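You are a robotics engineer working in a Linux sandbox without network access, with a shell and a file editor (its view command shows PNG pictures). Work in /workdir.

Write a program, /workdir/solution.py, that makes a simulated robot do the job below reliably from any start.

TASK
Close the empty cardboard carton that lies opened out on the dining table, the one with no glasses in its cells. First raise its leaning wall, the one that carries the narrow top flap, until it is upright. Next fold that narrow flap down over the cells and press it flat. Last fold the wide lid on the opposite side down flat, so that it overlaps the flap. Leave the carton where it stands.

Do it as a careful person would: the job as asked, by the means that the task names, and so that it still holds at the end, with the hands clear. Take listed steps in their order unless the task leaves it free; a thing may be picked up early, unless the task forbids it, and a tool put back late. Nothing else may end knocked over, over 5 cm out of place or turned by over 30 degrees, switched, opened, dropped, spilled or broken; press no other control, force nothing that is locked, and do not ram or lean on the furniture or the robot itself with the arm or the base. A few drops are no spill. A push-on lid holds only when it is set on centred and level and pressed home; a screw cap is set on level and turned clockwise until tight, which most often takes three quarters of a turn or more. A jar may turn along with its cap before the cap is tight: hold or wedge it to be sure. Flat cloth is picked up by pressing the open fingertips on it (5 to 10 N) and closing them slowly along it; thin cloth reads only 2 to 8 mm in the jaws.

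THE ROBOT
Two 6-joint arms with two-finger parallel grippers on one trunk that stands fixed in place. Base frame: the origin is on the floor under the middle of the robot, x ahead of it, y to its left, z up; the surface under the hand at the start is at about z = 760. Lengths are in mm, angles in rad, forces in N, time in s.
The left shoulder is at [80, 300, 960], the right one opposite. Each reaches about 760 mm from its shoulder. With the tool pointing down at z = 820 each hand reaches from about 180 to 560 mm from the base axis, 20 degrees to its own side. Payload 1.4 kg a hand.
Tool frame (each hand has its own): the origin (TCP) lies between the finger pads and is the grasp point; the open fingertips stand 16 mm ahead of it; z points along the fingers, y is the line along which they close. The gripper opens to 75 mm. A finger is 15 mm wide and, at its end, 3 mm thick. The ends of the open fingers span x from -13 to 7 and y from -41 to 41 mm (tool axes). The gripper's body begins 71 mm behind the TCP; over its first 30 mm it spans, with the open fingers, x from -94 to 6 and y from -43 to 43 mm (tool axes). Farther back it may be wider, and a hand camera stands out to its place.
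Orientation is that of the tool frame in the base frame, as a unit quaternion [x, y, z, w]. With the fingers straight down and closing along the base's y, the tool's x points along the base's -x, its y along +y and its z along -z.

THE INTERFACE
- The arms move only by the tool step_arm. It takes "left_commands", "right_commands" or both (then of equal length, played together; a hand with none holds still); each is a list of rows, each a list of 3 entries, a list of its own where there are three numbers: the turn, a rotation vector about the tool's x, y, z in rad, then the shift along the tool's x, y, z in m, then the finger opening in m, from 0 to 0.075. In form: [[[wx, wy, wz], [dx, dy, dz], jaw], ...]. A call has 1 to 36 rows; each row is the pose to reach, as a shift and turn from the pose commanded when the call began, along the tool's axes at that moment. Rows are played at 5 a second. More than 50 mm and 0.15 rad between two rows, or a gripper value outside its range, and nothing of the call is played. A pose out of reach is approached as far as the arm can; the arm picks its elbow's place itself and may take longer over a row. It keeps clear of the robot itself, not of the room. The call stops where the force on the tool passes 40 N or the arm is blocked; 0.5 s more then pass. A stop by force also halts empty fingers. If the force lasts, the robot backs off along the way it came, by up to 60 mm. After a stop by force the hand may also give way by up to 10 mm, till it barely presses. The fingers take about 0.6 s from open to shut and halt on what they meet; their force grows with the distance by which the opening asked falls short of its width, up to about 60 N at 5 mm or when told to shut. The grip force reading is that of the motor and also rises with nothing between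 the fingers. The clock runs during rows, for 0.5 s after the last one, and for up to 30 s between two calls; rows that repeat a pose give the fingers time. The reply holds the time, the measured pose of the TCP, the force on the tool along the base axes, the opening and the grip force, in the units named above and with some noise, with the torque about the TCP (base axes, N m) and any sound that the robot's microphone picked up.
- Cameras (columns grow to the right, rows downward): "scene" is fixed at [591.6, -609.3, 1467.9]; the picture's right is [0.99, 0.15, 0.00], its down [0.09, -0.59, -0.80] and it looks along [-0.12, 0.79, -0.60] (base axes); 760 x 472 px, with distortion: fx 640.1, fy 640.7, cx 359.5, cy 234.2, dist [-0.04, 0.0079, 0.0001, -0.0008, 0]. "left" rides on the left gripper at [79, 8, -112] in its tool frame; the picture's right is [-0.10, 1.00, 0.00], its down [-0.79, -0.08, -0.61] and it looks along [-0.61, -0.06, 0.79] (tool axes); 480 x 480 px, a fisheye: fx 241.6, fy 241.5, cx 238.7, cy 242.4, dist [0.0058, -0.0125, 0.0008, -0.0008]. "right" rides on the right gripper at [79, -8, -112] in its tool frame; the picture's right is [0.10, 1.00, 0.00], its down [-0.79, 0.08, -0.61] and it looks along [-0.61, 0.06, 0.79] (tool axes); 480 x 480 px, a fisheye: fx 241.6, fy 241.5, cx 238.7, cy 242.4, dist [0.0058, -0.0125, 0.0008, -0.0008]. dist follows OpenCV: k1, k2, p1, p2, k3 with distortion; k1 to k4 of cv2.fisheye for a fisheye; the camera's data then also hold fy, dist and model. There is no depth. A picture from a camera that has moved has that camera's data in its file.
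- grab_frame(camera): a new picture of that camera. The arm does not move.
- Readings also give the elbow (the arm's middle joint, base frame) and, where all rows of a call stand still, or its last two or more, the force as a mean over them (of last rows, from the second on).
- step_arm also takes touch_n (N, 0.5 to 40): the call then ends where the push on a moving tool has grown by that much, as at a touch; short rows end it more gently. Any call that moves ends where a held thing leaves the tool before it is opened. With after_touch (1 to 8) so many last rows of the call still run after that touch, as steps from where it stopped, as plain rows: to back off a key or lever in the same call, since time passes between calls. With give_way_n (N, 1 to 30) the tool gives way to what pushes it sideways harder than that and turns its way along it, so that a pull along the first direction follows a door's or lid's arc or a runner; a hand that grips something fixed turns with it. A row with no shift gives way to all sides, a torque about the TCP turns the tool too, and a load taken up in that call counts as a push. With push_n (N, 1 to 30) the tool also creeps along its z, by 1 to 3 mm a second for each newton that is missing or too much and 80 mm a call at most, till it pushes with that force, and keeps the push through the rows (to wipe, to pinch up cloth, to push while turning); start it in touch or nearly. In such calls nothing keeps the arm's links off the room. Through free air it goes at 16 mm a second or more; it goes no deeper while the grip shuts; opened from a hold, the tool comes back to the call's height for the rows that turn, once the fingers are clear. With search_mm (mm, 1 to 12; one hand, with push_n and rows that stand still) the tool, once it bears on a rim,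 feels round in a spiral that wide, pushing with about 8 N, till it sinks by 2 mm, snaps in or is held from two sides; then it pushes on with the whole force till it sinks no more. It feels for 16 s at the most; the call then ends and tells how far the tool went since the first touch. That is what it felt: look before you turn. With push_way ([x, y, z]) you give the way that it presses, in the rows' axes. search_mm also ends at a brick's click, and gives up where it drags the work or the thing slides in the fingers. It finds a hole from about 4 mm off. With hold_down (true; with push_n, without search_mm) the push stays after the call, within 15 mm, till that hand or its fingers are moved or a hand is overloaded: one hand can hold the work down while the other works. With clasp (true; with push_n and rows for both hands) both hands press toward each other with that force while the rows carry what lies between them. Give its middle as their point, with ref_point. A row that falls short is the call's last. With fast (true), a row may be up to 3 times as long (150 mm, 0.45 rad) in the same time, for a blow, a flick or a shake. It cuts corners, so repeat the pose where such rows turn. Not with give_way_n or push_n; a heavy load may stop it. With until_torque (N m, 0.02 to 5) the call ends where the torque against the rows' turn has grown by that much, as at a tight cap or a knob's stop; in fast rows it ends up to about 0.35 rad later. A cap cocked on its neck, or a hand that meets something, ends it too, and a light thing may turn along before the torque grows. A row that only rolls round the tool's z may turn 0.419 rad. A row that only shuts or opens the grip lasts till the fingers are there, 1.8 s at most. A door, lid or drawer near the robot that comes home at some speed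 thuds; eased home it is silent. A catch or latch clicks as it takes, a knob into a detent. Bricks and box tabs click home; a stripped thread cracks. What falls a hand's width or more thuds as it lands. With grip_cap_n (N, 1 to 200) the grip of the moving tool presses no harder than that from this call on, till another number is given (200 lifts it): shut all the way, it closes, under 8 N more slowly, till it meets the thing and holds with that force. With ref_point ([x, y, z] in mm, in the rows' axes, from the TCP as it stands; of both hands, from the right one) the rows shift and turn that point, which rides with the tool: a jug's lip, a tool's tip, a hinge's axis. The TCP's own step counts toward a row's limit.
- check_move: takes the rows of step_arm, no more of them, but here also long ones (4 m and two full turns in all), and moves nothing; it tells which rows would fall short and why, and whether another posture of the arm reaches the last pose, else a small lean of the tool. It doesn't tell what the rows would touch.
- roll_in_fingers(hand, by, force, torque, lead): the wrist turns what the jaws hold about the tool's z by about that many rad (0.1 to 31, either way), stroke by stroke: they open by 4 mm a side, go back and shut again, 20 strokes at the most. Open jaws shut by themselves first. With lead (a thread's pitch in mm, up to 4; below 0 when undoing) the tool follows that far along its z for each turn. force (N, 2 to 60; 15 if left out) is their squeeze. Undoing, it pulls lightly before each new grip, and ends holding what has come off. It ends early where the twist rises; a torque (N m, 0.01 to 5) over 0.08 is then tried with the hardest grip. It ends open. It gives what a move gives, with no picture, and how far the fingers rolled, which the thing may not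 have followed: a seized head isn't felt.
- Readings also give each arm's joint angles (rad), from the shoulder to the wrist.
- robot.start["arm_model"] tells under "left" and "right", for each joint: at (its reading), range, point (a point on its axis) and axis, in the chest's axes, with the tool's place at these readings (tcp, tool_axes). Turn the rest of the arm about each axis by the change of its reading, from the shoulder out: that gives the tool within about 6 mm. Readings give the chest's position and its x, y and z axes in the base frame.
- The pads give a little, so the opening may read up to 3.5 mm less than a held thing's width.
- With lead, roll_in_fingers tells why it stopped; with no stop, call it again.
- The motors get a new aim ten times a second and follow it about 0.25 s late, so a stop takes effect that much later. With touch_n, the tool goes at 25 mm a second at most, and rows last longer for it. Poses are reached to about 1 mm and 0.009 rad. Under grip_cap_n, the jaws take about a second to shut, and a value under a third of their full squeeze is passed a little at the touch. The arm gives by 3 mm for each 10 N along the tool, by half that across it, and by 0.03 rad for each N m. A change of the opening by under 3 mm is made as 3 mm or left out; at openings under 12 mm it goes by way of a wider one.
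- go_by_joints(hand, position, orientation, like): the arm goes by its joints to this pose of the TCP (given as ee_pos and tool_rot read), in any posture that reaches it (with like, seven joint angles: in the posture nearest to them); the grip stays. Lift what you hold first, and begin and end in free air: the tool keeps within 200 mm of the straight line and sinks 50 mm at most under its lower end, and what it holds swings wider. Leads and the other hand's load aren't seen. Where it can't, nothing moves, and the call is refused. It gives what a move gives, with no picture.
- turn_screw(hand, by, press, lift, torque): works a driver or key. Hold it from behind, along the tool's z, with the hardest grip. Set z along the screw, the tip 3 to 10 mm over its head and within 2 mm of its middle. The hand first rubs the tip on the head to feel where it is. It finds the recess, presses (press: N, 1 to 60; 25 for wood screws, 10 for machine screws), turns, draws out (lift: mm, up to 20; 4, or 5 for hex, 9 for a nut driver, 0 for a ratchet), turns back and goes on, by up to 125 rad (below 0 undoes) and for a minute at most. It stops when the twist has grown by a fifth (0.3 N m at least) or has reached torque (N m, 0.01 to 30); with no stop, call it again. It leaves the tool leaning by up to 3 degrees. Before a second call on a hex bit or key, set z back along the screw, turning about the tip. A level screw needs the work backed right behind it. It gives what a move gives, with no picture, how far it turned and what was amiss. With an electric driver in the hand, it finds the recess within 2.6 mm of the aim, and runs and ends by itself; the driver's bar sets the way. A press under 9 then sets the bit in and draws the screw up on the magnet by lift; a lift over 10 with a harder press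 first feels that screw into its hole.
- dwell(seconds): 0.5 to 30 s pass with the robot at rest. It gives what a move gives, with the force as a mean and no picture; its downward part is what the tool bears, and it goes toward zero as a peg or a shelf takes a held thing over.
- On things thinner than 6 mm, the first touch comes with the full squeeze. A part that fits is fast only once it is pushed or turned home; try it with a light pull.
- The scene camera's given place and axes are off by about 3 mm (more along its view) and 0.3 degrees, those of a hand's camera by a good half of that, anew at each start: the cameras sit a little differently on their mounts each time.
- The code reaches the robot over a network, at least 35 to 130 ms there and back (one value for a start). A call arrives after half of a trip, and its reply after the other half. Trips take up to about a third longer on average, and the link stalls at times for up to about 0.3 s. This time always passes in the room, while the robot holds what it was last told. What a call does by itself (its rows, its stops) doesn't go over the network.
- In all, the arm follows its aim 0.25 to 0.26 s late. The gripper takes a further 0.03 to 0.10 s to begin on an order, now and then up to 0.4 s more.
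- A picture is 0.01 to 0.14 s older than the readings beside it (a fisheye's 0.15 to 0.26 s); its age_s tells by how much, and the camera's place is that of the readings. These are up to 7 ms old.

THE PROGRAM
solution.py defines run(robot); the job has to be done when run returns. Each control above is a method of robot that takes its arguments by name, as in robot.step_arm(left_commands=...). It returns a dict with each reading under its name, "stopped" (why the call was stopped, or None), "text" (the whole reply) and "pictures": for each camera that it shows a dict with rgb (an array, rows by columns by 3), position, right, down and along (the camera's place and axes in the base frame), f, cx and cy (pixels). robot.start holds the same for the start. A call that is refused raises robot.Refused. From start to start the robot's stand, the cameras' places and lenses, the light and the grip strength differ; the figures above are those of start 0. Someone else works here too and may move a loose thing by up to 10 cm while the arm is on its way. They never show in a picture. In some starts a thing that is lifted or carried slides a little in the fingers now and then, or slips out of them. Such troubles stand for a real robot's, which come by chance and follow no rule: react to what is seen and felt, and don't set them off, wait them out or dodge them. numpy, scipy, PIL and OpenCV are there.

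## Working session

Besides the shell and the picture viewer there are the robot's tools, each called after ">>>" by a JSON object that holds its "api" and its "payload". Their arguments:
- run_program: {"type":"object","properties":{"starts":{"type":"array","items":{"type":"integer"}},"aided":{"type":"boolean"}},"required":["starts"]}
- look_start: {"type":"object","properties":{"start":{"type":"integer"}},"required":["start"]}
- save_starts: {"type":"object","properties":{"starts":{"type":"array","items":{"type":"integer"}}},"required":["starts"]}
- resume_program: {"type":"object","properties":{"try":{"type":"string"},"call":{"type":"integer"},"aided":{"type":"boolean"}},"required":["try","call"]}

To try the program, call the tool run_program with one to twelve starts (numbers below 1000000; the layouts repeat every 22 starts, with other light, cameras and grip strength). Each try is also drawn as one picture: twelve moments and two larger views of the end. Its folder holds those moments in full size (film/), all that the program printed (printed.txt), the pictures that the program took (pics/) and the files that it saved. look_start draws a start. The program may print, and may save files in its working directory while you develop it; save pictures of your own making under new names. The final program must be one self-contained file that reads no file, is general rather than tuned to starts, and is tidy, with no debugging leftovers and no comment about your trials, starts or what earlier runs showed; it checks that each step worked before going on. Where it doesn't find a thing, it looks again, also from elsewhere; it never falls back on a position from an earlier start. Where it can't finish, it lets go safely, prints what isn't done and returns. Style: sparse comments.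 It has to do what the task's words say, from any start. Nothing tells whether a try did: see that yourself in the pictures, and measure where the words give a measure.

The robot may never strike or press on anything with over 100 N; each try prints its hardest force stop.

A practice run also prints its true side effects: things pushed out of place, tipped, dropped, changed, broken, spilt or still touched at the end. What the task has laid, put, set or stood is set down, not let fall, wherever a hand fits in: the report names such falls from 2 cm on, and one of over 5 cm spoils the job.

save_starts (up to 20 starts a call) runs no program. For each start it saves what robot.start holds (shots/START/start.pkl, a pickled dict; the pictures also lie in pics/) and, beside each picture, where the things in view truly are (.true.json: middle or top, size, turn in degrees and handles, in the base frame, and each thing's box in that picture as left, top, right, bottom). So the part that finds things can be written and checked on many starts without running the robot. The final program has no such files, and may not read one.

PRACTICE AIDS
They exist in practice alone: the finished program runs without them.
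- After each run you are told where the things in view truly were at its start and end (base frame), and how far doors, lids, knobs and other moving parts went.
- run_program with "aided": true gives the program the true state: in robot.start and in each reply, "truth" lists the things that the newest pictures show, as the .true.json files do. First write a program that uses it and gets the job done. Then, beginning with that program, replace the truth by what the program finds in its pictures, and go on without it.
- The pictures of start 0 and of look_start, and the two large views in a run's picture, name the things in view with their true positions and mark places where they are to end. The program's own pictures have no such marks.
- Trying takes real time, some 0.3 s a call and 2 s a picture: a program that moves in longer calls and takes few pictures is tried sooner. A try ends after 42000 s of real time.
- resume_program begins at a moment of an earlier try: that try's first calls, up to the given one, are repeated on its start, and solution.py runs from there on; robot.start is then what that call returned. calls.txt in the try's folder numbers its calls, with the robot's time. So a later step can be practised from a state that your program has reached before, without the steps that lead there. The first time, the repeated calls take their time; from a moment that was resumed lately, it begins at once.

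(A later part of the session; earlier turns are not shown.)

```bash
cd /workdir/dev && grep -v '^     fit' rec/591_-609.txt | cut -c1-200; tail -22 rec/591_-609.txt | grep fit;  for f in 926_93 893_-481; do grep -E 'LOOK|scan' rec/$f.txt | uniq | cut -c1-160; done
```

```text
  LOOK find 1 of 1 [592.   18.4 758.9] -134.9 [44.1 89.9 99.2] | 594,14,793 -135 t0 45.2 90.0 100.0 0.0 0.0
7 travel l tip[   8.5 -170.4  170.9] lag[-1.6 -0.6  5.2] F[-1.  -1.6  1.5] g74.9 r tip[165.8  18.  180.9] lag[1.1 2.9 5.4] F[-0.3  0.6  1.5] g74.9   | 594,14,793 -135 t0 45.2 90.0 100.0 0.0 0.0
     scan 0 44.0
     scan 1 90.0
     scan 2 100.0
     scan 0 44.0
     scan 1 90.0
     scan 2 100.0
     scan 0 44.0
     scan 1 88.0
     scan 2 100.0
     scan 0 44.0
     scan 1 90.0
     scan 2 100.0
     scan 0 0.0
     scan 1 48.0
     scan 2 0.0
     scan 0 2.0
     scan 1 0.0
     scan 2 0.0
     scan 0 0.0
     scan 1 4.0
     scan 2 0.0
     scan 0 0.0
     scan 1 12.0
     scan 2 16.0
     scan 0 32.0
     scan 1 54.0
     scan 2 0.0
     scan 0 18.0
     scan 1 34.0
     scan 2 12.0
  LOOK survey 3 of 3 [593.9  15.9 758.5] -134.9 [44.3 90.4 99.1] | 594,14,793 -135 t0 45.2 90.0 100.0 0.0 0.0
22 hold_by_divider r tip[ 70.6  30.6 113.3] lag[0.5 3.1 7.8] F[0.1 0.8 2. ] g30.0 l tip[  29.  -203.6  137.7] lag[-1.   1.6  2.7] F[ 0.2 -0.2  2.5] g0.0   | 594,14,793 -135 t0 45.2 90.0 100.0 0.0 0.0
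  LOOK hold_by_divider 3 of 3 [595.1  15.5 758. ] -134.9 [44.4 90.4 99.1] | 594,14,793 -135 t0 45.2 90.0 100.0 0.0 0.0
29 hold_by_divider r tip[66.8 31.1 57.9] lag[-0.5  3.4  8.6] F[0.  1.  1.8] g30.0   | 594,14,793 -135 t0 45.2 90.0 100.0 0.0 0.0
  LOOK hold_by_divider 2 of 2 [595.3  15.7 757.8] -134.9 [44.3 90.9 99.2] | 594,14,793 -135 t0 45.2 90.0 100.0 0.0 0.0
31 settle r tip[67.4 29.7 52.7] lag[-0.6  3.9  8.1] F[0.8 0.1 1.7] g30.0   | 594,14,793 -135 t0 45.2 90.0 100.0 0.0 0.0
32 settle r tip[66.1 27.7 51.1] lag[-0.9  4.1  8.6] F[0.1 1.3 1.6] g30.0   | 594,14,793 -135 t0 45.2 90.0 100.0 0.0 0.0
33 settle r tip[66.9 26.1 47.9] lag[-1.   3.7  8.1] F[-0.3  0.8  1.5] g30.0   | 594,14,793 -135 t0 45.2 90.0 100.0 0.0 0.0
36 hold_by_divider r tip[67.8 25.5 45.1] lag[-0.3  2.2  5.2] F[ 4.5 -1.1 -0.1] g1.7   | 592,16,793 -135 t0 45.6 90.0 99.9 0.0 0.0
  LOOK measure 3 of 3 [593.6  18.3 757.8] -135.3 [44.4 91.2 99.2] | 592,16,793 -135 t0 45.6 90.0 99.9 0.0 0.0
40 raise_wall l tip[  29.7 -128.5   34.2] lag[-0.4  0.   4.9] F[ 1.9 -3.1  3. ] g0.0   | 592,17,793 -135 t0 45.7 90.1 100.0 0.0 0.0
45 raise_wall l tip[ 31.  -89.5  51.2] lag[ 1.  -3.6 -4.8] F[-0.4 -1.1 -1.4] g0.0   | 592,17,793 -135 t0 9.1 90.1 100.0 0.0 0.0
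47 press l tip[ 31.4 -83.2  53.8] lag[ 1.2 -0.8 -1.7] F[ 0.6 -1.9 -0.7] g0.0   | 592,17,793 -135 t0 1.0 90.1 100.0 0.0 0.1
49 press l tip[ 31.9 -81.3  53.3] lag[ 1.6 -3.2 -2.3] F[ 1.8 -3.9  0.4] g0.0   | 592,16,793 -135 t0 -0.0 90.1 100.0 0.0 0.1
52 raise_wall l tip[  33.  -148.3  136. ] lag[ 3.2  1.5 -4.2] F[ 0.1  1.  -2.1] g0.0   | 592,16,793 -135 t0 -0.0 90.1 100.0 0.0 0.1
     scan 0 0.0
  LOOK measure 3 of 3 [593.7  17.3 757.7] -135.1 [ 0.3 91.3 99.2] | 592,16,793 -135 t0 -0.0 90.1 100.0 0.0 0.1
55 fold_flap l tip[  31.4 -108.7   99.1] lag[ 1.4 -0.9  3. ] F[ 1.9 -3.5  2. ] g0.0   | 592,16,793 -135 t0 -0.0 90.1 100.0 0.1 0.1
64 fold_flap l tip[ 31.  -42.7  78. ] lag[0.9 1.  5.9] F[ 0.4 -2.7  1.1] g0.0   | 592,16,793 -135 t0 -0.0 9.2 100.1 0.1 0.1
66 press l tip[ 31.  -42.7  73.8] lag[0.7 1.  6.3] F[ 1.1 -2.6  2.1] g0.0   | 592,16,793 -135 t0 -0.0 3.5 100.1 0.1 0.1
67 press l tip[ 30.5 -41.8  72.1] lag[0.4 1.7 8.1] F[ 1.6 -2.5  1.8] g0.0   | 592,16,793 -135 t0 -0.0 -0.0 100.1 0.1 0.1
69 press l tip[ 29.9 -40.5  71.6] lag[-0.1  3.1 11.4] F[ 2.1 -2.6  2.5] g0.0   | 592,16,793 -135 t0 -0.0 -0.0 100.1 0.1 0.1
70 press l tip[ 29.7 -38.7  71.3] lag[-0.5  4.8 15.1] F[ 2.1 -3.9  3.6] g0.0   | 592,16,793 -135 t0 -0.0 -0.0 100.1 0.1 0.2
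72 lift l tip[ 31.5 -39.8  88.1] lag[ 1.7 -1.  -7.9] F[-0.8 -0.3 -2.3] g0.0   | 592,16,793 -135 t0 -0.0 -0.0 100.1 0.1 0.2
74 fold_flap l tip[ 14.3 -69.8 123.2] lag[-0.4  5.  -1.5] F[-1.4  4.2 -2. ] g0.0   | 592,16,793 -135 t0 -0.0 -0.0 100.2 0.1 0.2
     scan 0 0.0
     scan 1 2.0
  LOOK measure 3 of 3 [593.7  17.2 757.5] -135.1 [-0.3 -0.2 99.3] | 592,16,793 -135 t0 -0.0 -0.0 100.2 0.1 0.2
78 hold_down l tip[ 13.9 -64.2  85.1] lag[-1.1  4.   8.5] F[-0.8 -0.3  2.3] g0.0   | 592,16,793 -135 t0 -0.0 -0.0 100.2 0.1 0.2
80 settle l tip[ 14.7 -65.6  80.9] lag[-1.2  4.6  8. ] F[ 0.6 -0.2  2.6] g0.0   | 592,16,793 -135 t0 -0.0 -0.0 100.2 0.1 0.2
82 settle l tip[ 16.2 -71.6  70.9] lag[0.2 0.3 1.8] F[ 0.2 -0.2  1.6] g0.0   | 592,16,793 -135 t0 -0.0 -0.0 100.2 0.1 0.2
83 settle l tip[ 17.3 -71.4  71.4] lag[ 1.7 -2.2 -2.4] F[ 1.  -3.   0.2] g0.0   | 592,16,793 -135 t0 -0.0 -0.0 100.2 0.1 0.2
85 settle l tip[ 16.  -69.   73.8] lag[ 1.9 -2.  -3.9] F[ 1.7 -2.   0.9] g0.0   | 592,16,793 -135 t0 -0.0 -0.0 100.2 0.1 0.2
86 press l tip[ 16.  -69.1  72.6] lag[ 2.1 -2.1 -1.1] F[ 1.1 -2.8  1.9] g0.0   | 592,16,793 -135 t0 -0.0 -0.0 100.2 0.1 0.2
88 press l tip[ 14.9 -68.7  71.2] lag[ 1.4 -1.5  1.2] F[ 0.6 -3.5  1.7] g0.0   | 592,16,793 -135 t0 -0.0 -0.0 100.2 0.1 0.2
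89 press l tip[ 14.6 -67.   70.5] lag[1.  0.4 5. ] F[ 2.4 -3.2  3.2] g0.0   | 592,16,793 -135 t0 -0.0 -0.0 100.3 0.1 0.2
90 press l tip[ 14.1 -63.9  71. ] lag[0.5 2.6 8.6] F[ 1.4 -2.8  3.5] g0.0   | 592,16,793 -135 t0 -0.0 -0.0 100.3 0.1 0.2
92 open_pinch r tip[68.7 28.6 44.6] lag[-0.2  2.6  5.1] F[ 2.2 -1.1  0.7] g29.7   | 592,16,793 -135 t0 -0.0 -0.0 100.3 0.1 0.2
94 lift r tip[71.5 27.5 88.3] lag[  2.9  -0.5 -11.1] F[ 0.5 -0.4 -3.2] g29.7   | 592,16,793 -135 t0 -0.0 -0.0 100.3 0.1 0.3
97 fold_lid r tip[161.  145.9 178.5] lag[ 1.  -0.7  3.1] F[ 2.8 -5.5 -0.8] g0.0   | 592,16,793 -135 t0 0.0 -0.0 100.3 0.1 0.3
  LOOK measure 3 of 3 [593.3  15.9 757.4] -135.1 [-0.2 -0.2 99.4] | 592,16,793 -135 t0 0.0 -0.0 100.3 0.1 0.3
101 fold_lid r tip[ 60.5 137.6 157.7] lag[0.7 1.2 6. ] F[ 4.7 -1.9 -0.1] g0.0   | 592,16,793 -135 t0 -0.0 -0.0 100.3 0.1 0.3
110 fold_lid r tip[ 59.4 -13.5  82.3] lag[-0.9  2.6  8.1] F[1.1 1.1 1.5] g0.0   | 592,16,793 -135 t0 -0.0 -0.0 2.6 0.1 -0.0
111 press r tip[ 59.2 -13.8  78.1] lag[-1.2  1.5  8.3] F[0.5 1.1 2. ] g0.0   | 592,16,793 -135 t0 0.0 -0.0 0.4 0.1 -0.0
112 press r tip[ 56.9 -14.1  78. ] lag[-3.1  1.7 11.2] F[-0.1  1.1  2.5] g0.0   | 592,16,793 -135 t0 -0.0 -0.0 -0.0 0.1 -0.0
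114 press r tip[ 54.1 -13.   77.5] lag[-5.8  2.7 15. ] F[-1.1  1.1  2.4] g0.0   | 592,16,793 -135 t0 -0.0 -0.0 -0.0 0.1 -0.0
116 lift l tip[ 16.2 -67.1  82.8] lag[  2.4  -2.4 -12.6] F[-2.3  4.4 -3.9] g0.0   | 592,16,793 -135 t0 0.0 -0.0 -0.0 0.1 -0.0
118 lift r tip[ 56.6 -13.1  92.9] lag[ 2.3 -0.4 -9.7] F[ 0.2 -0.1 -2.8] g0.0   | 592,16,793 -135 t0 -0.0 -0.0 -0.0 0.1 -0.0
120 step_back l tip[  12.3 -170.5  156.7] lag[ 1.7 -0.5 -8. ] F[ 0.3  1.4 -1.6] g0.0 r tip[165.2  12.7 170.6] lag[-0.4 -2.2 -4. ] F[-2.2  0.3  0.7] g0.0   | 592,16,793 -135 t0 -0.0 -0.0 -0.0 0.1 -0.0
     scan 0 0.0
     scan 2 0.0
  LOOK measure 3 of 3 [592.8  15.3 757.2] -135.1 [ 1.6 -0.2 -0.4] | 592,16,793 -135 t0 -0.0 -0.0 -0.0 0.1 -0.0
125 travel l tip[ -61.5 -339.3  189.5] lag[ 1.3  0.7 -1.9] F[0.1 1.4 1.7] g0.0   | 592,16,793 -135 t0 -0.0 -0.0 -0.0 -0.0
128 travel r tip[359.2  84.4 190.7] lag[-1.3 -0.2 -0.4] F[-3.5  2.4  2.2] g0.0   | 592,16,793 -135 t0 -0.0 -0.0 -0.0 -0.0
     fit scene n89 sh0.92 sur0 sc33 ok [593.7  17.1 757.5] -135.1 [-0.3 -0.1 99.3]
     fit right n181 sh0.85 sur2 sc53 ok [593.3  16.1 757.5] -135.2 [-0.3 -0.1 99.4]
     fit left n161 sh0.89 sur0 sc54 ok [593.3  15.9 757.4] -135.1 [-0.2 -0.2 99.4]
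     fit scene n163 sh0.81 sur0 sc43 ok [593.   16.6 757.4] -135.1 [ 2.  -0.2  0.5]
     fit right n136 sh0.72 sur2 sc22 ok [592.9  15.3 757.2] -135.1 [ 2.2 -0.2  0.3]
     fit left n130 sh0.85 sur2 sc38 ok [592.8  15.3 757.2] -135.1 [ 1.6 -0.2 -0.4]
  LOOK find 1 of 1 [519.7 -61.1 760.4] -134.5 [ 46.3  90.9 100.5] | 523,-57,793 -135 t0 45.2 90.0 100.0 0.0 0.0
     scan 0 46.0
     scan 1 92.0
     scan 2 98.0
     scan 0 46.0
     scan 1 92.0
     scan 2 98.0
     scan 0 46.0
     scan 1 92.0
     scan 2 98.0
     scan 0 34.0
     scan 1 64.0
     scan 2 100.0
     scan 0 34.0
     scan 1 90.0
     scan 2 98.0
     scan 0 34.0
     scan 1 90.0
     scan 2 98.0
     scan 0 46.0
     scan 1 92.0
     scan 2 98.0
     scan 0 4.0
     scan 1 16.0
     scan 2 24.0
     scan 0 6.0
     scan 1 0.0
     scan 2 8.0
     scan 0 6.0
     scan 1 14.0
     scan 2 2.0
  LOOK survey 3 of 3 [519.1 -58.8 759.6] -134.7 [ 45.8  91.4 100.5] | 523,-57,793 -135 t0 45.2 90.0 100.0 0.0 0.0
  LOOK hold_by_divider 3 of 3 [518.2 -58.5 759.3] -134.8 [ 45.5  91.8 100.4] | 523,-57,793 -135 t0 45.2 90.0 100.0 0.0 0.0
  LOOK hold_by_divider 2 of 2 [517.5 -58.6 759.4] -134.9 [ 45.2  92.1 100.3] | 523,-57,793 -135 t0 45.2 90.0 100.0 0.0 0.0
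  LOOK measure 3 of 3 [517.6 -58.7 759.3] -134.7 [ 45.1  92.3 100.4] | 524,-57,793 -135 t0 45.3 90.0 100.0 0.0 0.1
     scan 0 0.0
  LOOK measure 3 of 3 [518.7 -60.8 759.2] -135.1 [ -0.5  92.5 100.4] | 525,-59,793 -135 t0 -0.0 90.0 100.1 0.0 0.1
     scan 0 0.0
     scan 1 2.0
  LOOK measure 3 of 3 [519.7 -61.2 759. ] -135.1 [ -0.9   0.8 100.5] | 526,-59,793 -135 t0 -0.0 -0.0 100.2 0.1 0.2
  LOOK measure 3 of 3 [518.2 -62.9 759. ] -135.2 [ -1.1   1.1 100.5] | 526,-59,793 -135 t0 -0.0 -0.0 100.3 0.1 0.3
     scan 0 0.0
     scan 2 0.0
  LOOK measure 3 of 3 [517.9 -63.9 758.9] -135.2 [ 1.4  0.9 -0.3] | 526,-59,793 -135 t0 0.0 -0.0 -0.0 0.1 -0.0
  LOOK find 1 of 1 [554.6 -20.2 759.4] -135.1 [45.9 90.3 99.6] | 559,-21,793 -135 t0 45.2 90.0 100.0 0.0 0.0
     scan 0 46.0
     scan 1 90.0
     scan 2 100.0
     scan 0 46.0
     scan 1 90.0
     scan 2 100.0
     scan 0 46.0
     scan 1 90.0
     scan 2 100.0
     scan 0 34.0
     scan 1 28.0
     scan 2 84.0
     scan 0 8.0
     scan 1 92.0
     scan 2 82.0
     scan 0 34.0
     scan 1 0.0
     scan 2 88.0
     scan 0 16.0
     scan 1 62.0
     scan 2 50.0
     scan 0 2.0
     scan 1 60.0
     scan 2 62.0
     scan 0 24.0
     scan 1 30.0
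     scan 2 80.0
     scan 0 34.0
     scan 1 46.0
     scan 2 56.0
     scan 0 34.0
     scan 1 90.0
     scan 2 74.0
     scan 0 46.0
     scan 1 90.0
     scan 2 100.0
  LOOK survey 3 of 3 [554.9 -21.2 758.5] -135.0 [45.4 90.7 99.5] | 559,-21,793 -135 t0 45.2 90.0 100.0 0.0 0.0
  LOOK hold_by_divider 3 of 3 [555.4 -21.3 757.9] -135.0 [45.2 91.1 99.4] | 559,-21,793 -135 t0 45.2 90.0 100.0 0.0 0.0
  LOOK hold_by_divider 2 of 2 [555.3 -21.3 757.5] -135.1 [45.  91.2 99.4] | 559,-21,793 -135 t0 45.2 90.0 100.0 0.0 0.0
  LOOK measure 3 of 3 [554.2 -19.3 757.3] -135.5 [45.  91.5 99.4] | 557,-20,793 -135 t0 45.5 90.0 100.0 0.0 0.0
     scan 0 0.0
  LOOK measure 3 of 3 [555.1 -20.  757.3] -135.6 [ 0.5 91.7 99.4] | 558,-20,793 -136 t0 -0.0 90.1 100.1 0.0 0.1
     scan 0 2.0
     scan 1 0.0
  LOOK measure 3 of 3 [555.3 -20.4 757.3] -135.5 [ 0.9 -1.  99.4] | 558,-20,793 -136 t0 -0.0 -0.0 100.2 0.1 0.2
  LOOK measure 3 of 3 [554.7 -21.2 757.6] -135.5 [ 0.9 -1.2 99.4] | 558,-20,793 -136 t0 -0.0 -0.0 100.4 0.1 0.3
     scan 0 2.0
     scan 2 0.0
  LOOK measure 3 of 3 [554.4 -22.2 757.3] -135.4 [ 1.8 -1.2 -0.3] | 558,-20,793 -136 t0 -0.0 -0.0 -0.0 0.1 -0.0
```

View /workdir/runs/012_start0/film.png

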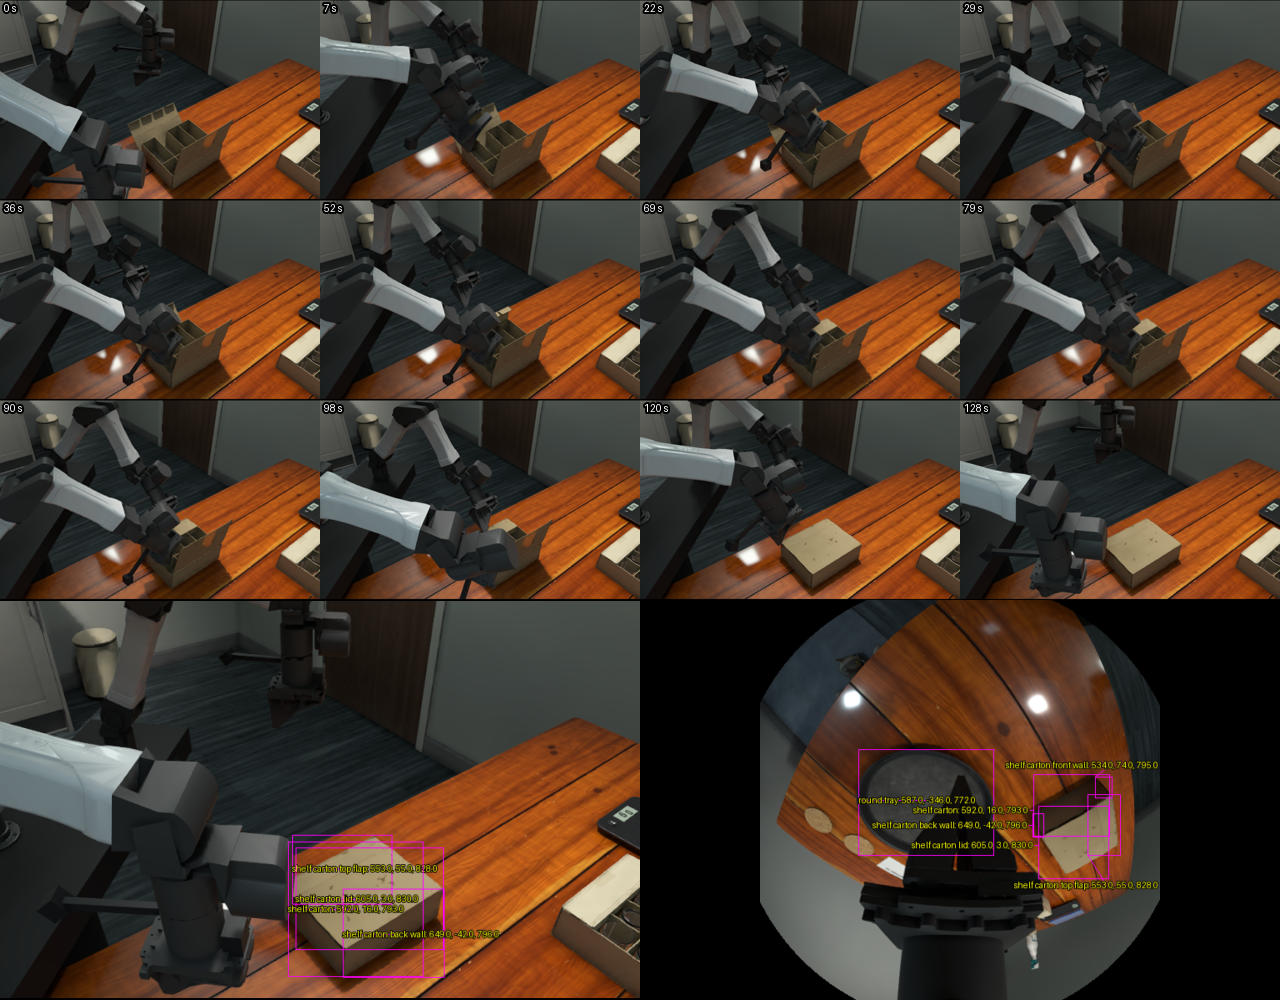

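>>> {"api": "run_program", "payload": {"starts": [3,4,5,6,7,8,9,10,11,12,13,14], "aided": true}}

```text
start 3: the program ran to its end; ended at 564 s after 312 calls; force stops 0; side effects: none; picture: runs/013_start3/film.png
truly, at the start (base frame, mm): shelf carton front wall middle [520.0, 88.0, 785.0], turned to 45.2 degrees (shut 0.0, open 90.0); shelf carton top flap middle [490.0, 118.0, 827.0], turned to 90.0 degrees (shut 0.0, open 100.0); shelf carton lid middle [659.0, -51.0, 892.0], turned to 100.0 degrees (shut 0.0, open 100.0); shelf carton slotted tuck middle [482.0, 126.0, 853.0], turned to 0.0 degrees (shut 0.0, open 80.0); round tray middle [587.0, -346.0, 772.0], turned -135.0 degrees; shelf carton middle [594.0, 14.0, 793.0], turned -135.0 degrees; shelf carton back wall middle [652.0, -43.0, 796.0], turned to 0.0 degrees (shut 0.0, open 90.0); coaster middle [742.0, -530.0, 763.0], turned -135.0 degrees; coaster middle [665.0, -636.0, 763.0], turned -115.0 degrees
truly, at the end (base frame, mm): shelf carton front wall middle [531.0, 83.0, 795.0], turned to -0.0 degrees (shut 0.0, open 90.0); shelf carton top flap middle [550.0, 64.0, 828.0], turned to -0.0 degrees (shut 0.0, open 100.0); shelf carton lid middle [601.0, 11.0, 830.0], turned to -0.0 degrees (shut 0.0, open 100.0); round tray middle [587.0, -346.0, 772.0], turned -135.0 degrees; shelf carton middle [588.0, 24.0, 793.0], turned -136.0 degrees; shelf carton back wall middle [644.0, -34.0, 796.0], turned to -0.0 degrees (shut 0.0, open 90.0)
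truly, parts that move: shelf carton front wall turns from 0 (shut) to 90 (open) degrees: 45.2 at the start, -0 to 45.7 on the way, -0 at the end; shelf carton top flap turns from 0 (shut) to 100 (open) degrees: 90 at the start, -0 to 90.2 on the way, -0 at the end; shelf carton lid turns from 0 (shut) to 100 (open) degrees: 100 at the start, -0 to 102.4 on the way, -0 at the end; shelf carton slotted tuck turns from 0 (shut) to 80 (open) degrees: 0 at the start, 0 to 0.1 on the way, 0.1 at the end; shelf carton back wall turns from 0 (shut) to 90 (open) degrees: 0 at the start, 0 to 1.7 on the way, -0 at the end; table carton top flap turns from 0 (shut) to 100 (open) degrees: -0 at the start, -0 to -0 on the way, -0 at the end; table carton front wall turns from 0 (shut) to 90 (open) degrees: -0 at the start, -0 to -0 on the way, -0 at the end
/workdir/dev/rec/912_302 cpu 127 ["TROUBLE the card doesn't stay where it is folded", "TROUBLE the card doesn't stay where it is folded", "TROUBLE the card doesn't stay where it is folded", "TROUBLE the card doesn't stay where it is folded"]

start 4: the program ran to its end; ended at 123 s after 63 calls; force stops 0; side effects: none; picture: runs/013_start4/film.png
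truly, at the start (base frame, mm): shelf carton front wall middle [449.0, 18.0, 785.0], turned to 45.2 degrees (shut 0.0, open 90.0); shelf carton top flap middle [419.0, 47.0, 827.0], turned to 90.0 degrees (shut 0.0, open 100.0); shelf carton lid middle [589.0, -122.0, 892.0], turned to 100.0 degrees (shut 0.0, open 100.0); round tray middle [516.0, -417.0, 772.0], turned -135.0 degrees; shelf carton slotted tuck middle [411.0, 56.0, 853.0], turned to 0.0 degrees (shut 0.0, open 80.0); shelf carton back wall middle [581.0, -114.0, 796.0], turned to 0.0 degrees (shut 0.0, open 90.0); shelf carton middle [523.0, -57.0, 793.0], turned -135.0 degrees; coaster middle [672.0, -601.0, 763.0], turned -135.0 degrees
truly, at the end (base frame, mm): shelf carton front wall middle [468.0, 0.0, 795.0], turned to -0.0 degrees (shut 0.0, open 90.0); shelf carton top flap middle [487.0, -19.0, 828.0], turned to -0.0 degrees (shut 0.0, open 100.0); shelf carton lid middle [539.0, -72.0, 830.0], turned to -0.0 degrees (shut 0.0, open 100.0); round tray middle [516.0, -417.0, 772.0], turned -135.0 degrees; shelf carton back wall middle [582.0, -117.0, 796.0], turned to -0.0 degrees (shut 0.0, open 90.0); shelf carton middle [525.0, -59.0, 793.0], turned -136.0 degrees
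truly, parts that move: shelf carton front wall turns from 0 (shut) to 90 (open) degrees: 45.2 at the start, -0 to 45.3 on the way, -0 at the end; shelf carton top flap turns from 0 (shut) to 100 (open) degrees: 90 at the start, -0 to 90 on the way, -0 at the end; shelf carton lid turns from 0 (shut) to 100 (open) degrees: 100 at the start, -0 to 100.3 on the way, -0 at the end; shelf carton slotted tuck turns from 0 (shut) to 80 (open) degrees: 0 at the start, 0 to 0.1 on the way, 0.1 at the end; shelf carton back wall turns from 0 (shut) to 90 (open) degrees: 0 at the start, 0 to 0.3 on the way, -0 at the end; table carton front wall turns from 0 (shut) to 90 (open) degrees: -0 at the start, -0 to -0 on the way, -0 at the end; table carton top flap turns from 0 (shut) to 100 (open) degrees: -0 at the start, -0 to -0 on the way, -0 at the end
/workdir/dev/rec/1045_128 cpu 32 []

start 5: the program ran to its end; ended at 124 s after 63 calls; force stops 0; side effects: none; picture: runs/013_start5/film.png
truly, at the start (base frame, mm): shelf carton front wall middle [484.0, 53.0, 785.0], turned to 45.2 degrees (shut 0.0, open 90.0); shelf carton top flap middle [455.0, 83.0, 827.0], turned to 90.0 degrees (shut 0.0, open 100.0); shelf carton lid middle [624.0, -87.0, 892.0], turned to 100.0 degrees (shut 0.0, open 100.0); round tray middle [552.0, -382.0, 772.0], turned -135.0 degrees; shelf carton slotted tuck middle [446.0, 91.0, 853.0], turned to 0.0 degrees (shut 0.0, open 80.0); shelf carton back wall middle [616.0, -79.0, 796.0], turned to 0.0 degrees (shut 0.0, open 90.0); shelf carton middle [559.0, -21.0, 793.0], turned -135.0 degrees; coaster middle [707.0, -566.0, 763.0], turned -135.0 degrees
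truly, at the end (base frame, mm): shelf carton front wall middle [504.0, 34.0, 795.0], turned to -0.0 degrees (shut 0.0, open 90.0); shelf carton top flap middle [523.0, 15.0, 828.0], turned to -0.0 degrees (shut 0.0, open 100.0); shelf carton lid middle [575.0, -37.0, 830.0], turned to -0.0 degrees (shut 0.0, open 100.0); round tray middle [552.0, -382.0, 772.0], turned -135.0 degrees; shelf carton back wall middle [619.0, -82.0, 796.0], turned to -0.0 degrees (shut 0.0, open 90.0); shelf carton middle [562.0, -24.0, 793.0], turned -135.0 degrees
truly, parts that move: shelf carton front wall turns from 0 (shut) to 90 (open) degrees: 45.2 at the start, -0 to 45.5 on the way, -0 at the end; shelf carton top flap turns from 0 (shut) to 100 (open) degrees: 90 at the start, -0 to 90.1 on the way, -0 at the end; shelf carton lid turns from 0 (shut) to 100 (open) degrees: 100 at the start, -0 to 100.3 on the way, -0 at the end; shelf carton slotted tuck turns from 0 (shut) to 80 (open) degrees: 0 at the start, 0 to 0.1 on the way, 0.1 at the end; shelf carton back wall turns from 0 (shut) to 90 (open) degrees: 0 at the start, 0 to 0.3 on the way, -0 at the end; table carton front wall turns from 0 (shut) to 90 (open) degrees: -0 at the start, -0 to -0 on the way, -0 at the end; table carton top flap turns from 0 (shut) to 100 (open) degrees: -0 at the start, -0 to -0 on the way, -0 at the end
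/workdir/dev/rec/877_-457 cpu 33 []

start 6: the program ran to its end; ended at 128 s after 65 calls; force stops 0; side effects: none; picture: runs/013_start6/film.png
truly, at the start (base frame, mm): shelf carton front wall middle [520.0, 88.0, 785.0], turned to 45.2 degrees (shut 0.0, open 90.0); shelf carton top flap middle [490.0, 118.0, 827.0], turned to 90.0 degrees (shut 0.0, open 100.0); shelf carton lid middle [659.0, -51.0, 892.0], turned to 100.0 degrees (shut 0.0, open 100.0); shelf carton slotted tuck middle [482.0, 126.0, 853.0], turned to 0.0 degrees (shut 0.0, open 80.0); round tray middle [587.0, -346.0, 772.0], turned -135.0 degrees; shelf carton middle [594.0, 14.0, 793.0], turned -135.0 degrees; shelf carton back wall middle [652.0, -43.0, 796.0], turned to 0.0 degrees (shut 0.0, open 90.0); coaster middle [742.0, -530.0, 763.0], turned -135.0 degrees; coaster middle [665.0, -636.0, 763.0], turned -115.0 degrees
truly, at the end (base frame, mm): shelf carton front wall middle [537.0, 71.0, 795.0], turned to -0.0 degrees (shut 0.0, open 90.0); shelf carton top flap middle [556.0, 52.0, 828.0], turned to -0.0 degrees (shut 0.0, open 100.0); shelf carton lid middle [608.0, -1.0, 830.0], turned to -0.0 degrees (shut 0.0, open 100.0); round tray middle [587.0, -346.0, 772.0], turned -135.0 degrees; shelf carton back wall middle [652.0, -45.0, 796.0], turned to -0.0 degrees (shut 0.0, open 90.0); shelf carton middle [595.0, 13.0, 793.0], turned -135.0 degrees
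truly, parts that move: shelf carton front wall turns from 0 (shut) to 90 (open) degrees: 45.2 at the start, -0 to 45.5 on the way, -0 at the end; shelf carton top flap turns from 0 (shut) to 100 (open) degrees: 90 at the start, -0 to 90.1 on the way, -0 at the end; shelf carton lid turns from 0 (shut) to 100 (open) degrees: 100 at the start, -0 to 100.4 on the way, -0 at the end; shelf carton slotted tuck turns from 0 (shut) to 80 (open) degrees: 0 at the start, 0 to 0.1 on the way, 0.1 at the end; shelf carton back wall turns from 0 (shut) to 90 (open) degrees: 0 at the start, 0 to 0.4 on the way, -0 at the end; table carton front wall turns from 0 (shut) to 90 (open) degrees: -0 at the start, -0 to -0 on the way, -0 at the end; table carton top flap turns from 0 (shut) to 100 (open) degrees: -0 at the start, -0 to -0 on the way, -0 at the end
/workdir/dev/rec/1000_63 cpu 29 []

start 7: the program ran to its end; ended at 131 s after 63 calls; force stops 0; side effects: none; picture: runs/013_start7/film.png
truly, at the start (base frame, mm): shelf carton front wall middle [449.0, 18.0, 785.0], turned to 45.2 degrees (shut 0.0, open 90.0); shelf carton top flap middle [419.0, 47.0, 827.0], turned to 90.0 degrees (shut 0.0, open 100.0); shelf carton lid middle [589.0, -122.0, 892.0], turned to 100.0 degrees (shut 0.0, open 100.0); round tray middle [516.0, -417.0, 772.0], turned -135.0 degrees; shelf carton slotted tuck middle [411.0, 56.0, 853.0], turned to 0.0 degrees (shut 0.0, open 80.0); shelf carton back wall middle [581.0, -114.0, 796.0], turned to 0.0 degrees (shut 0.0, open 90.0); shelf carton middle [523.0, -57.0, 793.0], turned -135.0 degrees; coaster middle [672.0, -601.0, 763.0], turned -135.0 degrees; index card middle [778.0, -495.0, 760.0], turned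 -131.0 degrees
truly, at the end (base frame, mm): shelf carton front wall middle [469.0, 1.0, 795.0], turned to -0.0 degrees (shut 0.0, open 90.0); shelf carton top flap middle [487.0, -18.0, 828.0], turned to -0.0 degrees (shut 0.0, open 100.0); shelf carton lid middle [539.0, -71.0, 830.0], turned to -0.0 degrees (shut 0.0, open 100.0); round tray middle [516.0, -417.0, 772.0], turned -135.0 degrees; shelf carton back wall middle [582.0, -116.0, 796.0], turned to -0.0 degrees (shut 0.0, open 90.0); shelf carton middle [525.0, -58.0, 793.0], turned -136.0 degrees
truly, parts that move: shelf carton front wall turns from 0 (shut) to 90 (open) degrees: 45.2 at the start, -0 to 45.4 on the way, -0 at the end; shelf carton top flap turns from 0 (shut) to 100 (open) degrees: 90 at the start, -0 to 90.1 on the way, -0 at the end; shelf carton lid turns from 0 (shut) to 100 (open) degrees: 100 at the start, -0 to 100.3 on the way, -0 at the end; shelf carton slotted tuck turns from 0 (shut) to 80 (open) degrees: 0 at the start, 0 to 0.1 on the way, 0.1 at the end; shelf carton back wall turns from 0 (shut) to 90 (open) degrees: 0 at the start, 0 to 0.3 on the way, -0 at the end; table carton front wall turns from 0 (shut) to 90 (open) degrees: -0 at the start, -0 to -0 on the way, -0 at the end; table carton top flap turns from 0 (shut) to 100 (open) degrees: -0 at the start, -0 to -0 on the way, -0 at the end
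/workdir/dev/rec/884_307 cpu 35 []

start 8: the program ran to its end; ended at 128 s after 64 calls; force stops 0; side effects: none; picture: runs/013_start8/film.png
truly, at the start (base frame, mm): shelf carton front wall middle [484.0, 53.0, 785.0], turned to 45.2 degrees (shut 0.0, open 90.0); shelf carton top flap middle [455.0, 83.0, 827.0], turned to 90.0 degrees (shut 0.0, open 100.0); shelf carton lid middle [624.0, -87.0, 892.0], turned to 100.0 degrees (shut 0.0, open 100.0); round tray middle [552.0, -382.0, 772.0], turned -135.0 degrees; shelf carton slotted tuck middle [446.0, 91.0, 853.0], turned to 0.0 degrees (shut 0.0, open 80.0); shelf carton back wall middle [616.0, -79.0, 796.0], turned to 0.0 degrees (shut 0.0, open 90.0); shelf carton middle [559.0, -21.0, 793.0], turned -135.0 degrees; coaster middle [707.0, -566.0, 763.0], turned -135.0 degrees
truly, at the end (base frame, mm): shelf carton front wall middle [502.0, 36.0, 795.0], turned to 0.0 degrees (shut 0.0, open 90.0); shelf carton top flap middle [521.0, 17.0, 828.0], turned to -0.0 degrees (shut 0.0, open 100.0); shelf carton lid middle [573.0, -36.0, 830.0], turned to -0.0 degrees (shut 0.0, open 100.0); round tray middle [552.0, -382.0, 772.0], turned -135.0 degrees; shelf carton back wall middle [617.0, -80.0, 796.0], turned to -0.0 degrees (shut 0.0, open 90.0); shelf carton middle [559.0, -22.0, 793.0], turned -135.0 degrees
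truly, parts that move: shelf carton front wall turns from 0 (shut) to 90 (open) degrees: 45.2 at the start, -0 to 45.5 on the way, 0 at the end; shelf carton top flap turns from 0 (shut) to 100 (open) degrees: 90 at the start, -0 to 90.1 on the way, -0 at the end; shelf carton lid turns from 0 (shut) to 100 (open) degrees: 100 at the start, -0 to 100.4 on the way, -0 at the end; shelf carton slotted tuck turns from 0 (shut) to 80 (open) degrees: 0 at the start, 0 to 0.1 on the way, 0.1 at the end; shelf carton back wall turns from 0 (shut) to 90 (open) degrees: 0 at the start, 0 to 0.3 on the way, -0 at the end; table carton front wall turns from 0 (shut) to 90 (open) degrees: -0 at the start, -0 to -0 on the way, -0 at the end; table carton top flap turns from 0 (shut) to 100 (open) degrees: -0 at the start, -0 to -0 on the way, -0 at the end; table carton slotted tuck turns from 0 (shut) to 80 (open) degrees: 0 at the start, 0 to 0 on the way, 0 at the end
/workdir/dev/rec/175_597 cpu 33 []

start 9: the program ran to its end; ended at 122 s after 63 calls; force stops 0; side effects: none; picture: runs/013_start9/film.png
truly, at the start (base frame, mm): shelf carton front wall middle [520.0, 88.0, 785.0], turned to 45.2 degrees (shut 0.0, open 90.0); shelf carton top flap middle [490.0, 118.0, 827.0], turned to 90.0 degrees (shut 0.0, open 100.0); shelf carton lid middle [659.0, -51.0, 892.0], turned to 100.0 degrees (shut 0.0, open 100.0); shelf carton slotted tuck middle [482.0, 126.0, 853.0], turned to 0.0 degrees (shut 0.0, open 80.0); round tray middle [587.0, -346.0, 772.0], turned -135.0 degrees; shelf carton middle [594.0, 14.0, 793.0], turned -135.0 degrees; shelf carton back wall middle [652.0, -43.0, 796.0], turned to 0.0 degrees (shut 0.0, open 90.0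); coaster middle [742.0, -530.0, 763.0], turned -135.0 degrees; coaster middle [665.0, -636.0, 763.0], turned -115.0 degrees
truly, at the end (base frame, mm): shelf carton front wall middle [538.0, 72.0, 795.0], turned to -0.0 degrees (shut 0.0, open 90.0); shelf carton top flap middle [556.0, 53.0, 828.0], turned to -0.0 degrees (shut 0.0, open 100.0); shelf carton lid middle [608.0, 0.0, 830.0], turned to -0.0 degrees (shut 0.0, open 100.0); round tray middle [587.0, -346.0, 772.0], turned -135.0 degrees; shelf carton middle [595.0, 14.0, 793.0], turned -136.0 degrees; shelf carton back wall middle [652.0, -45.0, 796.0], turned to -0.0 degrees (shut 0.0, open 90.0)
truly, parts that move: shelf carton front wall turns from 0 (shut) to 90 (open) degrees: 45.2 at the start, -0 to 45.7 on the way, -0 at the end; shelf carton top flap turns from 0 (shut) to 100 (open) degrees: 90 at the start, -0 to 90.1 on the way, -0 at the end; shelf carton lid turns from 0 (shut) to 100 (open) degrees: 100 at the start, -0 to 100.3 on the way, -0 at the end; shelf carton slotted tuck turns from 0 (shut) to 80 (open) degrees: 0 at the start, 0 to 0.1 on the way, 0.1 at the end; shelf carton back wall turns from 0 (shut) to 90 (open) degrees: 0 at the start, 0 to 0.3 on the way, -0 at the end; table carton front wall turns from 0 (shut) to 90 (open) degrees: -0 at the start, -0 to -0 on the way, -0 at the end; table carton top flap turns from 0 (shut) to 100 (open) degrees: -0 at the start, -0 to -0 on the way, -0 at the end
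/workdir/dev/rec/900_108 cpu 28 []

start 10: the program ran to its end; ended at 128 s after 64 calls; force stops 0; side effects: none; picture: runs/013_start10/film.png
truly, at the start (base frame, mm): shelf carton front wall middle [449.0, 18.0, 785.0], turned to 45.2 degrees (shut 0.0, open 90.0); shelf carton top flap middle [419.0, 47.0, 827.0], turned to 90.0 degrees (shut 0.0, open 100.0); shelf carton lid middle [589.0, -122.0, 892.0], turned to 100.0 degrees (shut 0.0, open 100.0); round tray middle [516.0, -417.0, 772.0], turned -135.0 degrees; shelf carton slotted tuck middle [411.0, 56.0, 853.0], turned to 0.0 degrees (shut 0.0, open 80.0); shelf carton back wall middle [581.0, -114.0, 796.0], turned to 0.0 degrees (shut 0.0, open 90.0); shelf carton middle [523.0, -57.0, 793.0], turned -135.0 degrees; coaster middle [672.0, -601.0, 763.0], turned -135.0 degrees
truly, at the end (base frame, mm): shelf carton front wall middle [467.0, 3.0, 795.0], turned to 0.0 degrees (shut 0.0, open 90.0); shelf carton top flap middle [485.0, -16.0, 828.0], turned to -0.0 degrees (shut 0.0, open 100.0); shelf carton lid middle [536.0, -70.0, 830.0], turned to -0.0 degrees (shut 0.0, open 100.0); round tray middle [516.0, -417.0, 772.0], turned -135.0 degrees; shelf carton back wall middle [579.0, -115.0, 796.0], turned to -0.0 degrees (shut 0.0, open 90.0); shelf carton middle [523.0, -56.0, 793.0], turned -136.0 degrees
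truly, parts that move: shelf carton front wall turns from 0 (shut) to 90 (open) degrees: 45.2 at the start, -0 to 45.6 on the way, 0 at the end; shelf carton top flap turns from 0 (shut) to 100 (open) degrees: 90 at the start, -0 to 90 on the way, -0 at the end; shelf carton lid turns from 0 (shut) to 100 (open) degrees: 100 at the start, -0 to 100.3 on the way, -0 at the end; shelf carton slotted tuck turns from 0 (shut) to 80 (open) degrees: 0 at the start, 0 to 0.1 on the way, 0.1 at the end; shelf carton back wall turns from 0 (shut) to 90 (open) degrees: 0 at the start, 0 to 0.3 on the way, -0 at the end; table carton top flap turns from 0 (shut) to 100 (open) degrees: -0 at the start, -0 to -0 on the way, -0 at the end; table carton front wall turns from 0 (shut) to 90 (open) degrees: -0 at the start, -0 to -0 on the way, -0 at the end
/workdir/dev/rec/781_-566 cpu 30 []

start 11: the program ran to its end; ended at 121 s after 64 calls; force stops 0; side effects: none; picture: runs/013_start11/film.png
truly, at the start (base frame, mm): shelf carton front wall middle [484.0, 53.0, 785.0], turned to 45.2 degrees (shut 0.0, open 90.0); shelf carton top flap middle [455.0, 83.0, 827.0], turned to 90.0 degrees (shut 0.0, open 100.0); shelf carton lid middle [624.0, -87.0, 892.0], turned to 100.0 degrees (shut 0.0, open 100.0); round tray middle [552.0, -382.0, 772.0], turned -135.0 degrees; shelf carton slotted tuck middle [446.0, 91.0, 853.0], turned to 0.0 degrees (shut 0.0, open 80.0); shelf carton back wall middle [616.0, -79.0, 796.0], turned to 0.0 degrees (shut 0.0, open 90.0); shelf carton middle [559.0, -21.0, 793.0], turned -135.0 degrees; coaster middle [707.0, -566.0, 763.0], turned -135.0 degrees
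truly, at the end (base frame, mm): shelf carton front wall middle [501.0, 35.0, 795.0], turned to -0.0 degrees (shut 0.0, open 90.0); shelf carton top flap middle [520.0, 17.0, 828.0], turned to -0.0 degrees (shut 0.0, open 100.0); shelf carton lid middle [573.0, -35.0, 830.0], turned to -0.0 degrees (shut 0.0, open 100.0); round tray middle [552.0, -382.0, 772.0], turned -135.0 degrees; shelf carton back wall middle [617.0, -79.0, 796.0], turned to -0.0 degrees (shut 0.0, open 90.0); shelf carton middle [559.0, -22.0, 793.0], turned -134.0 degrees
truly, parts that move: shelf carton front wall turns from 0 (shut) to 90 (open) degrees: 45.2 at the start, -0 to 45.4 on the way, -0 at the end; shelf carton top flap turns from 0 (shut) to 100 (open) degrees: 90 at the start, -0 to 90.1 on the way, -0 at the end; shelf carton lid turns from 0 (shut) to 100 (open) degrees: 100 at the start, -0 to 100.4 on the way, -0 at the end; shelf carton slotted tuck turns from 0 (shut) to 80 (open) degrees: 0 at the start, 0 to 0.1 on the way, 0.1 at the end; shelf carton back wall turns from 0 (shut) to 90 (open) degrees: 0 at the start, 0 to 0.3 on the way, -0 at the end; table carton front wall turns from 0 (shut) to 90 (open) degrees: -0 at the start, -0 to -0 on the way, -0 at the end; table carton top flap turns from 0 (shut) to 100 (open) degrees: -0 at the start, -0 to -0 on the way, -0 at the end
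/workdir/dev/rec/971_327 cpu 29 []

start 12: the program ran to its end; ended at 122 s after 63 calls; force stops 0; side effects: none; picture: runs/013_start12/film.png
truly, at the start (base frame, mm): shelf carton front wall middle [520.0, 88.0, 785.0], turned to 45.2 degrees (shut 0.0, open 90.0); shelf carton top flap middle [490.0, 118.0, 827.0], turned to 90.0 degrees (shut 0.0, open 100.0); shelf carton lid middle [659.0, -51.0, 892.0], turned to 100.0 degrees (shut 0.0, open 100.0); shelf carton slotted tuck middle [482.0, 126.0, 853.0], turned to 0.0 degrees (shut 0.0, open 80.0); round tray middle [587.0, -346.0, 772.0], turned -135.0 degrees; shelf carton middle [594.0, 14.0, 793.0], turned -135.0 degrees; shelf carton back wall middle [652.0, -43.0, 796.0], turned to 0.0 degrees (shut 0.0, open 90.0); coaster middle [742.0, -530.0, 763.0], turned -135.0 degrees; coaster middle [665.0, -636.0, 763.0], turned -115.0 degrees
truly, at the end (base frame, mm): shelf carton front wall middle [539.0, 71.0, 795.0], turned to -0.0 degrees (shut 0.0, open 90.0); shelf carton top flap middle [557.0, 52.0, 828.0], turned to -0.0 degrees (shut 0.0, open 100.0); shelf carton lid middle [609.0, -1.0, 830.0], turned to -0.0 degrees (shut 0.0, open 100.0); round tray middle [587.0, -346.0, 772.0], turned -135.0 degrees; shelf carton back wall middle [653.0, -46.0, 796.0], turned to -0.0 degrees (shut 0.0, open 90.0); shelf carton middle [596.0, 13.0, 793.0], turned -136.0 degrees
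truly, parts that move: shelf carton front wall turns from 0 (shut) to 90 (open) degrees: 45.2 at the start, -0 to 45.4 on the way, -0 at the end; shelf carton top flap turns from 0 (shut) to 100 (open) degrees: 90 at the start, -0 to 90.1 on the way, -0 at the end; shelf carton lid turns from 0 (shut) to 100 (open) degrees: 100 at the start, -0 to 100.3 on the way, -0 at the end; shelf carton slotted tuck turns from 0 (shut) to 80 (open) degrees: 0 at the start, 0 to 0.1 on the way, 0.1 at the end; shelf carton back wall turns from 0 (shut) to 90 (open) degrees: 0 at the start, 0 to 0.2 on the way, -0 at the end; table carton front wall turns from 0 (shut) to 90 (open) degrees: -0 at the start, -0 to -0 on the way, -0 at the end; table carton top flap turns from 0 (shut) to 100 (open) degrees: -0 at the start, -0 to -0 on the way, -0 at the end
/workdir/dev/rec/998_-52 cpu 30 []

start 13: the program ran to its end; ended at 223 s after 119 calls; force stops 0; side effects: none; picture: runs/013_start13/film.png
truly, at the start (base frame, mm): shelf carton front wall middle [449.0, 18.0, 785.0], turned to 45.2 degrees (shut 0.0, open 90.0); shelf carton top flap middle [419.0, 47.0, 827.0], turned to 90.0 degrees (shut 0.0, open 100.0); shelf carton lid middle [589.0, -122.0, 892.0], turned to 100.0 degrees (shut 0.0, open 100.0); round tray middle [516.0, -417.0, 772.0], turned -135.0 degrees; shelf carton slotted tuck middle [411.0, 56.0, 853.0], turned to 0.0 degrees (shut 0.0, open 80.0); shelf carton back wall middle [581.0, -114.0, 796.0], turned to 0.0 degrees (shut 0.0, open 90.0); shelf carton middle [523.0, -57.0, 793.0], turned -135.0 degrees; coaster middle [672.0, -601.0, 763.0], turned -135.0 degrees; index card middle [778.0, -495.0, 760.0], turned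 -131.0 degrees
truly, at the end (base frame, mm): shelf carton front wall middle [464.0, 4.0, 795.0], turned to 0.1 degrees (shut 0.0, open 90.0); shelf carton top flap middle [482.0, -15.0, 828.0], turned to -0.0 degrees (shut 0.0, open 100.0); shelf carton lid middle [534.0, -68.0, 830.0], turned to -0.0 degrees (shut 0.0, open 100.0); round tray middle [516.0, -417.0, 772.0], turned -135.0 degrees; shelf carton back wall middle [578.0, -112.0, 796.0], turned to -0.0 degrees (shut 0.0, open 90.0); shelf carton middle [521.0, -54.0, 793.0], turned -136.0 degrees
truly, parts that move: shelf carton front wall turns from 0 (shut) to 90 (open) degrees: 45.2 at the start, -0 to 45.8 on the way, 0.1 at the end; shelf carton top flap turns from 0 (shut) to 100 (open) degrees: 90 at the start, -0 to 90.1 on the way, -0 at the end; shelf carton lid turns from 0 (shut) to 100 (open) degrees: 100 at the start, -0 to 100.7 on the way, -0 at the end; shelf carton slotted tuck turns from 0 (shut) to 80 (open) degrees: 0 at the start, 0 to 0.1 on the way, 0.1 at the end; shelf carton back wall turns from 0 (shut) to 90 (open) degrees: 0 at the start, 0 to 0.6 on the way, -0 at the end; table carton top flap turns from 0 (shut) to 100 (open) degrees: -0 at the start, -0 to -0 on the way, -0 at the end; table carton front wall turns from 0 (shut) to 90 (open) degrees: -0 at the start, -0 to -0 on the way, -0 at the end; table carton slotted tuck turns from 0 (shut) to 80 (open) degrees: 0 at the start, 0 to 0 on the way, 0 at the end
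/workdir/dev/rec/133_-368 cpu 51 ["TROUBLE the card doesn't stay where it is folded"]

start 14: the program ran to its end; ended at 123 s after 63 calls; force stops 0; side effects: none; picture: runs/013_start14/film.png
truly, at the start (base frame, mm): shelf carton front wall middle [484.0, 53.0, 785.0], turned to 45.2 degrees (shut 0.0, open 90.0); shelf carton top flap middle [455.0, 83.0, 827.0], turned to 90.0 degrees (shut 0.0, open 100.0); shelf carton lid middle [624.0, -87.0, 892.0], turned to 100.0 degrees (shut 0.0, open 100.0); round tray middle [552.0, -382.0, 772.0], turned -135.0 degrees; shelf carton slotted tuck middle [446.0, 91.0, 853.0], turned to 0.0 degrees (shut 0.0, open 80.0); shelf carton back wall middle [616.0, -79.0, 796.0], turned to 0.0 degrees (shut 0.0, open 90.0); shelf carton middle [559.0, -21.0, 793.0], turned -135.0 degrees; coaster middle [707.0, -566.0, 763.0], turned -135.0 degrees
truly, at the end (base frame, mm): shelf carton front wall middle [502.0, 34.0, 795.0], turned to -0.0 degrees (shut 0.0, open 90.0); shelf carton top flap middle [521.0, 15.0, 828.0], turned to -0.0 degrees (shut 0.0, open 100.0); shelf carton lid middle [574.0, -37.0, 830.0], turned to -0.0 degrees (shut 0.0, open 100.0); round tray middle [552.0, -382.0, 772.0], turned -135.0 degrees; shelf carton back wall middle [618.0, -82.0, 796.0], turned to -0.0 degrees (shut 0.0, open 90.0); shelf carton middle [560.0, -24.0, 793.0], turned -135.0 degrees; coaster middle [707.0, -566.0, 763.0], turned -135.0 degrees
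truly, parts that move: shelf carton front wall turns from 0 (shut) to 90 (open) degrees: 45.2 at the start, -0 to 45.4 on the way, -0 at the end; shelf carton top flap turns from 0 (shut) to 100 (open) degrees: 90 at the start, -0 to 90 on the way, -0 at the end; shelf carton lid turns from 0 (shut) to 100 (open) degrees: 100 at the start, -0 to 100.4 on the way, -0 at the end; shelf carton slotted tuck turns from 0 (shut) to 80 (open) degrees: 0 at the start, 0 to 0.1 on the way, 0.1 at the end; shelf carton back wall turns from 0 (shut) to 90 (open) degrees: 0 at the start, 0 to 0.3 on the way, -0 at the end; table carton front wall turns from 0 (shut) to 90 (open) degrees: -0 at the start, -0 to -0 on the way, -0 at the end; table carton top flap turns from 0 (shut) to 100 (open) degrees: -0 at the start, -0 to -0 on the way, -0 at the end
/workdir/dev/rec/750_-370 cpu 31 []
```

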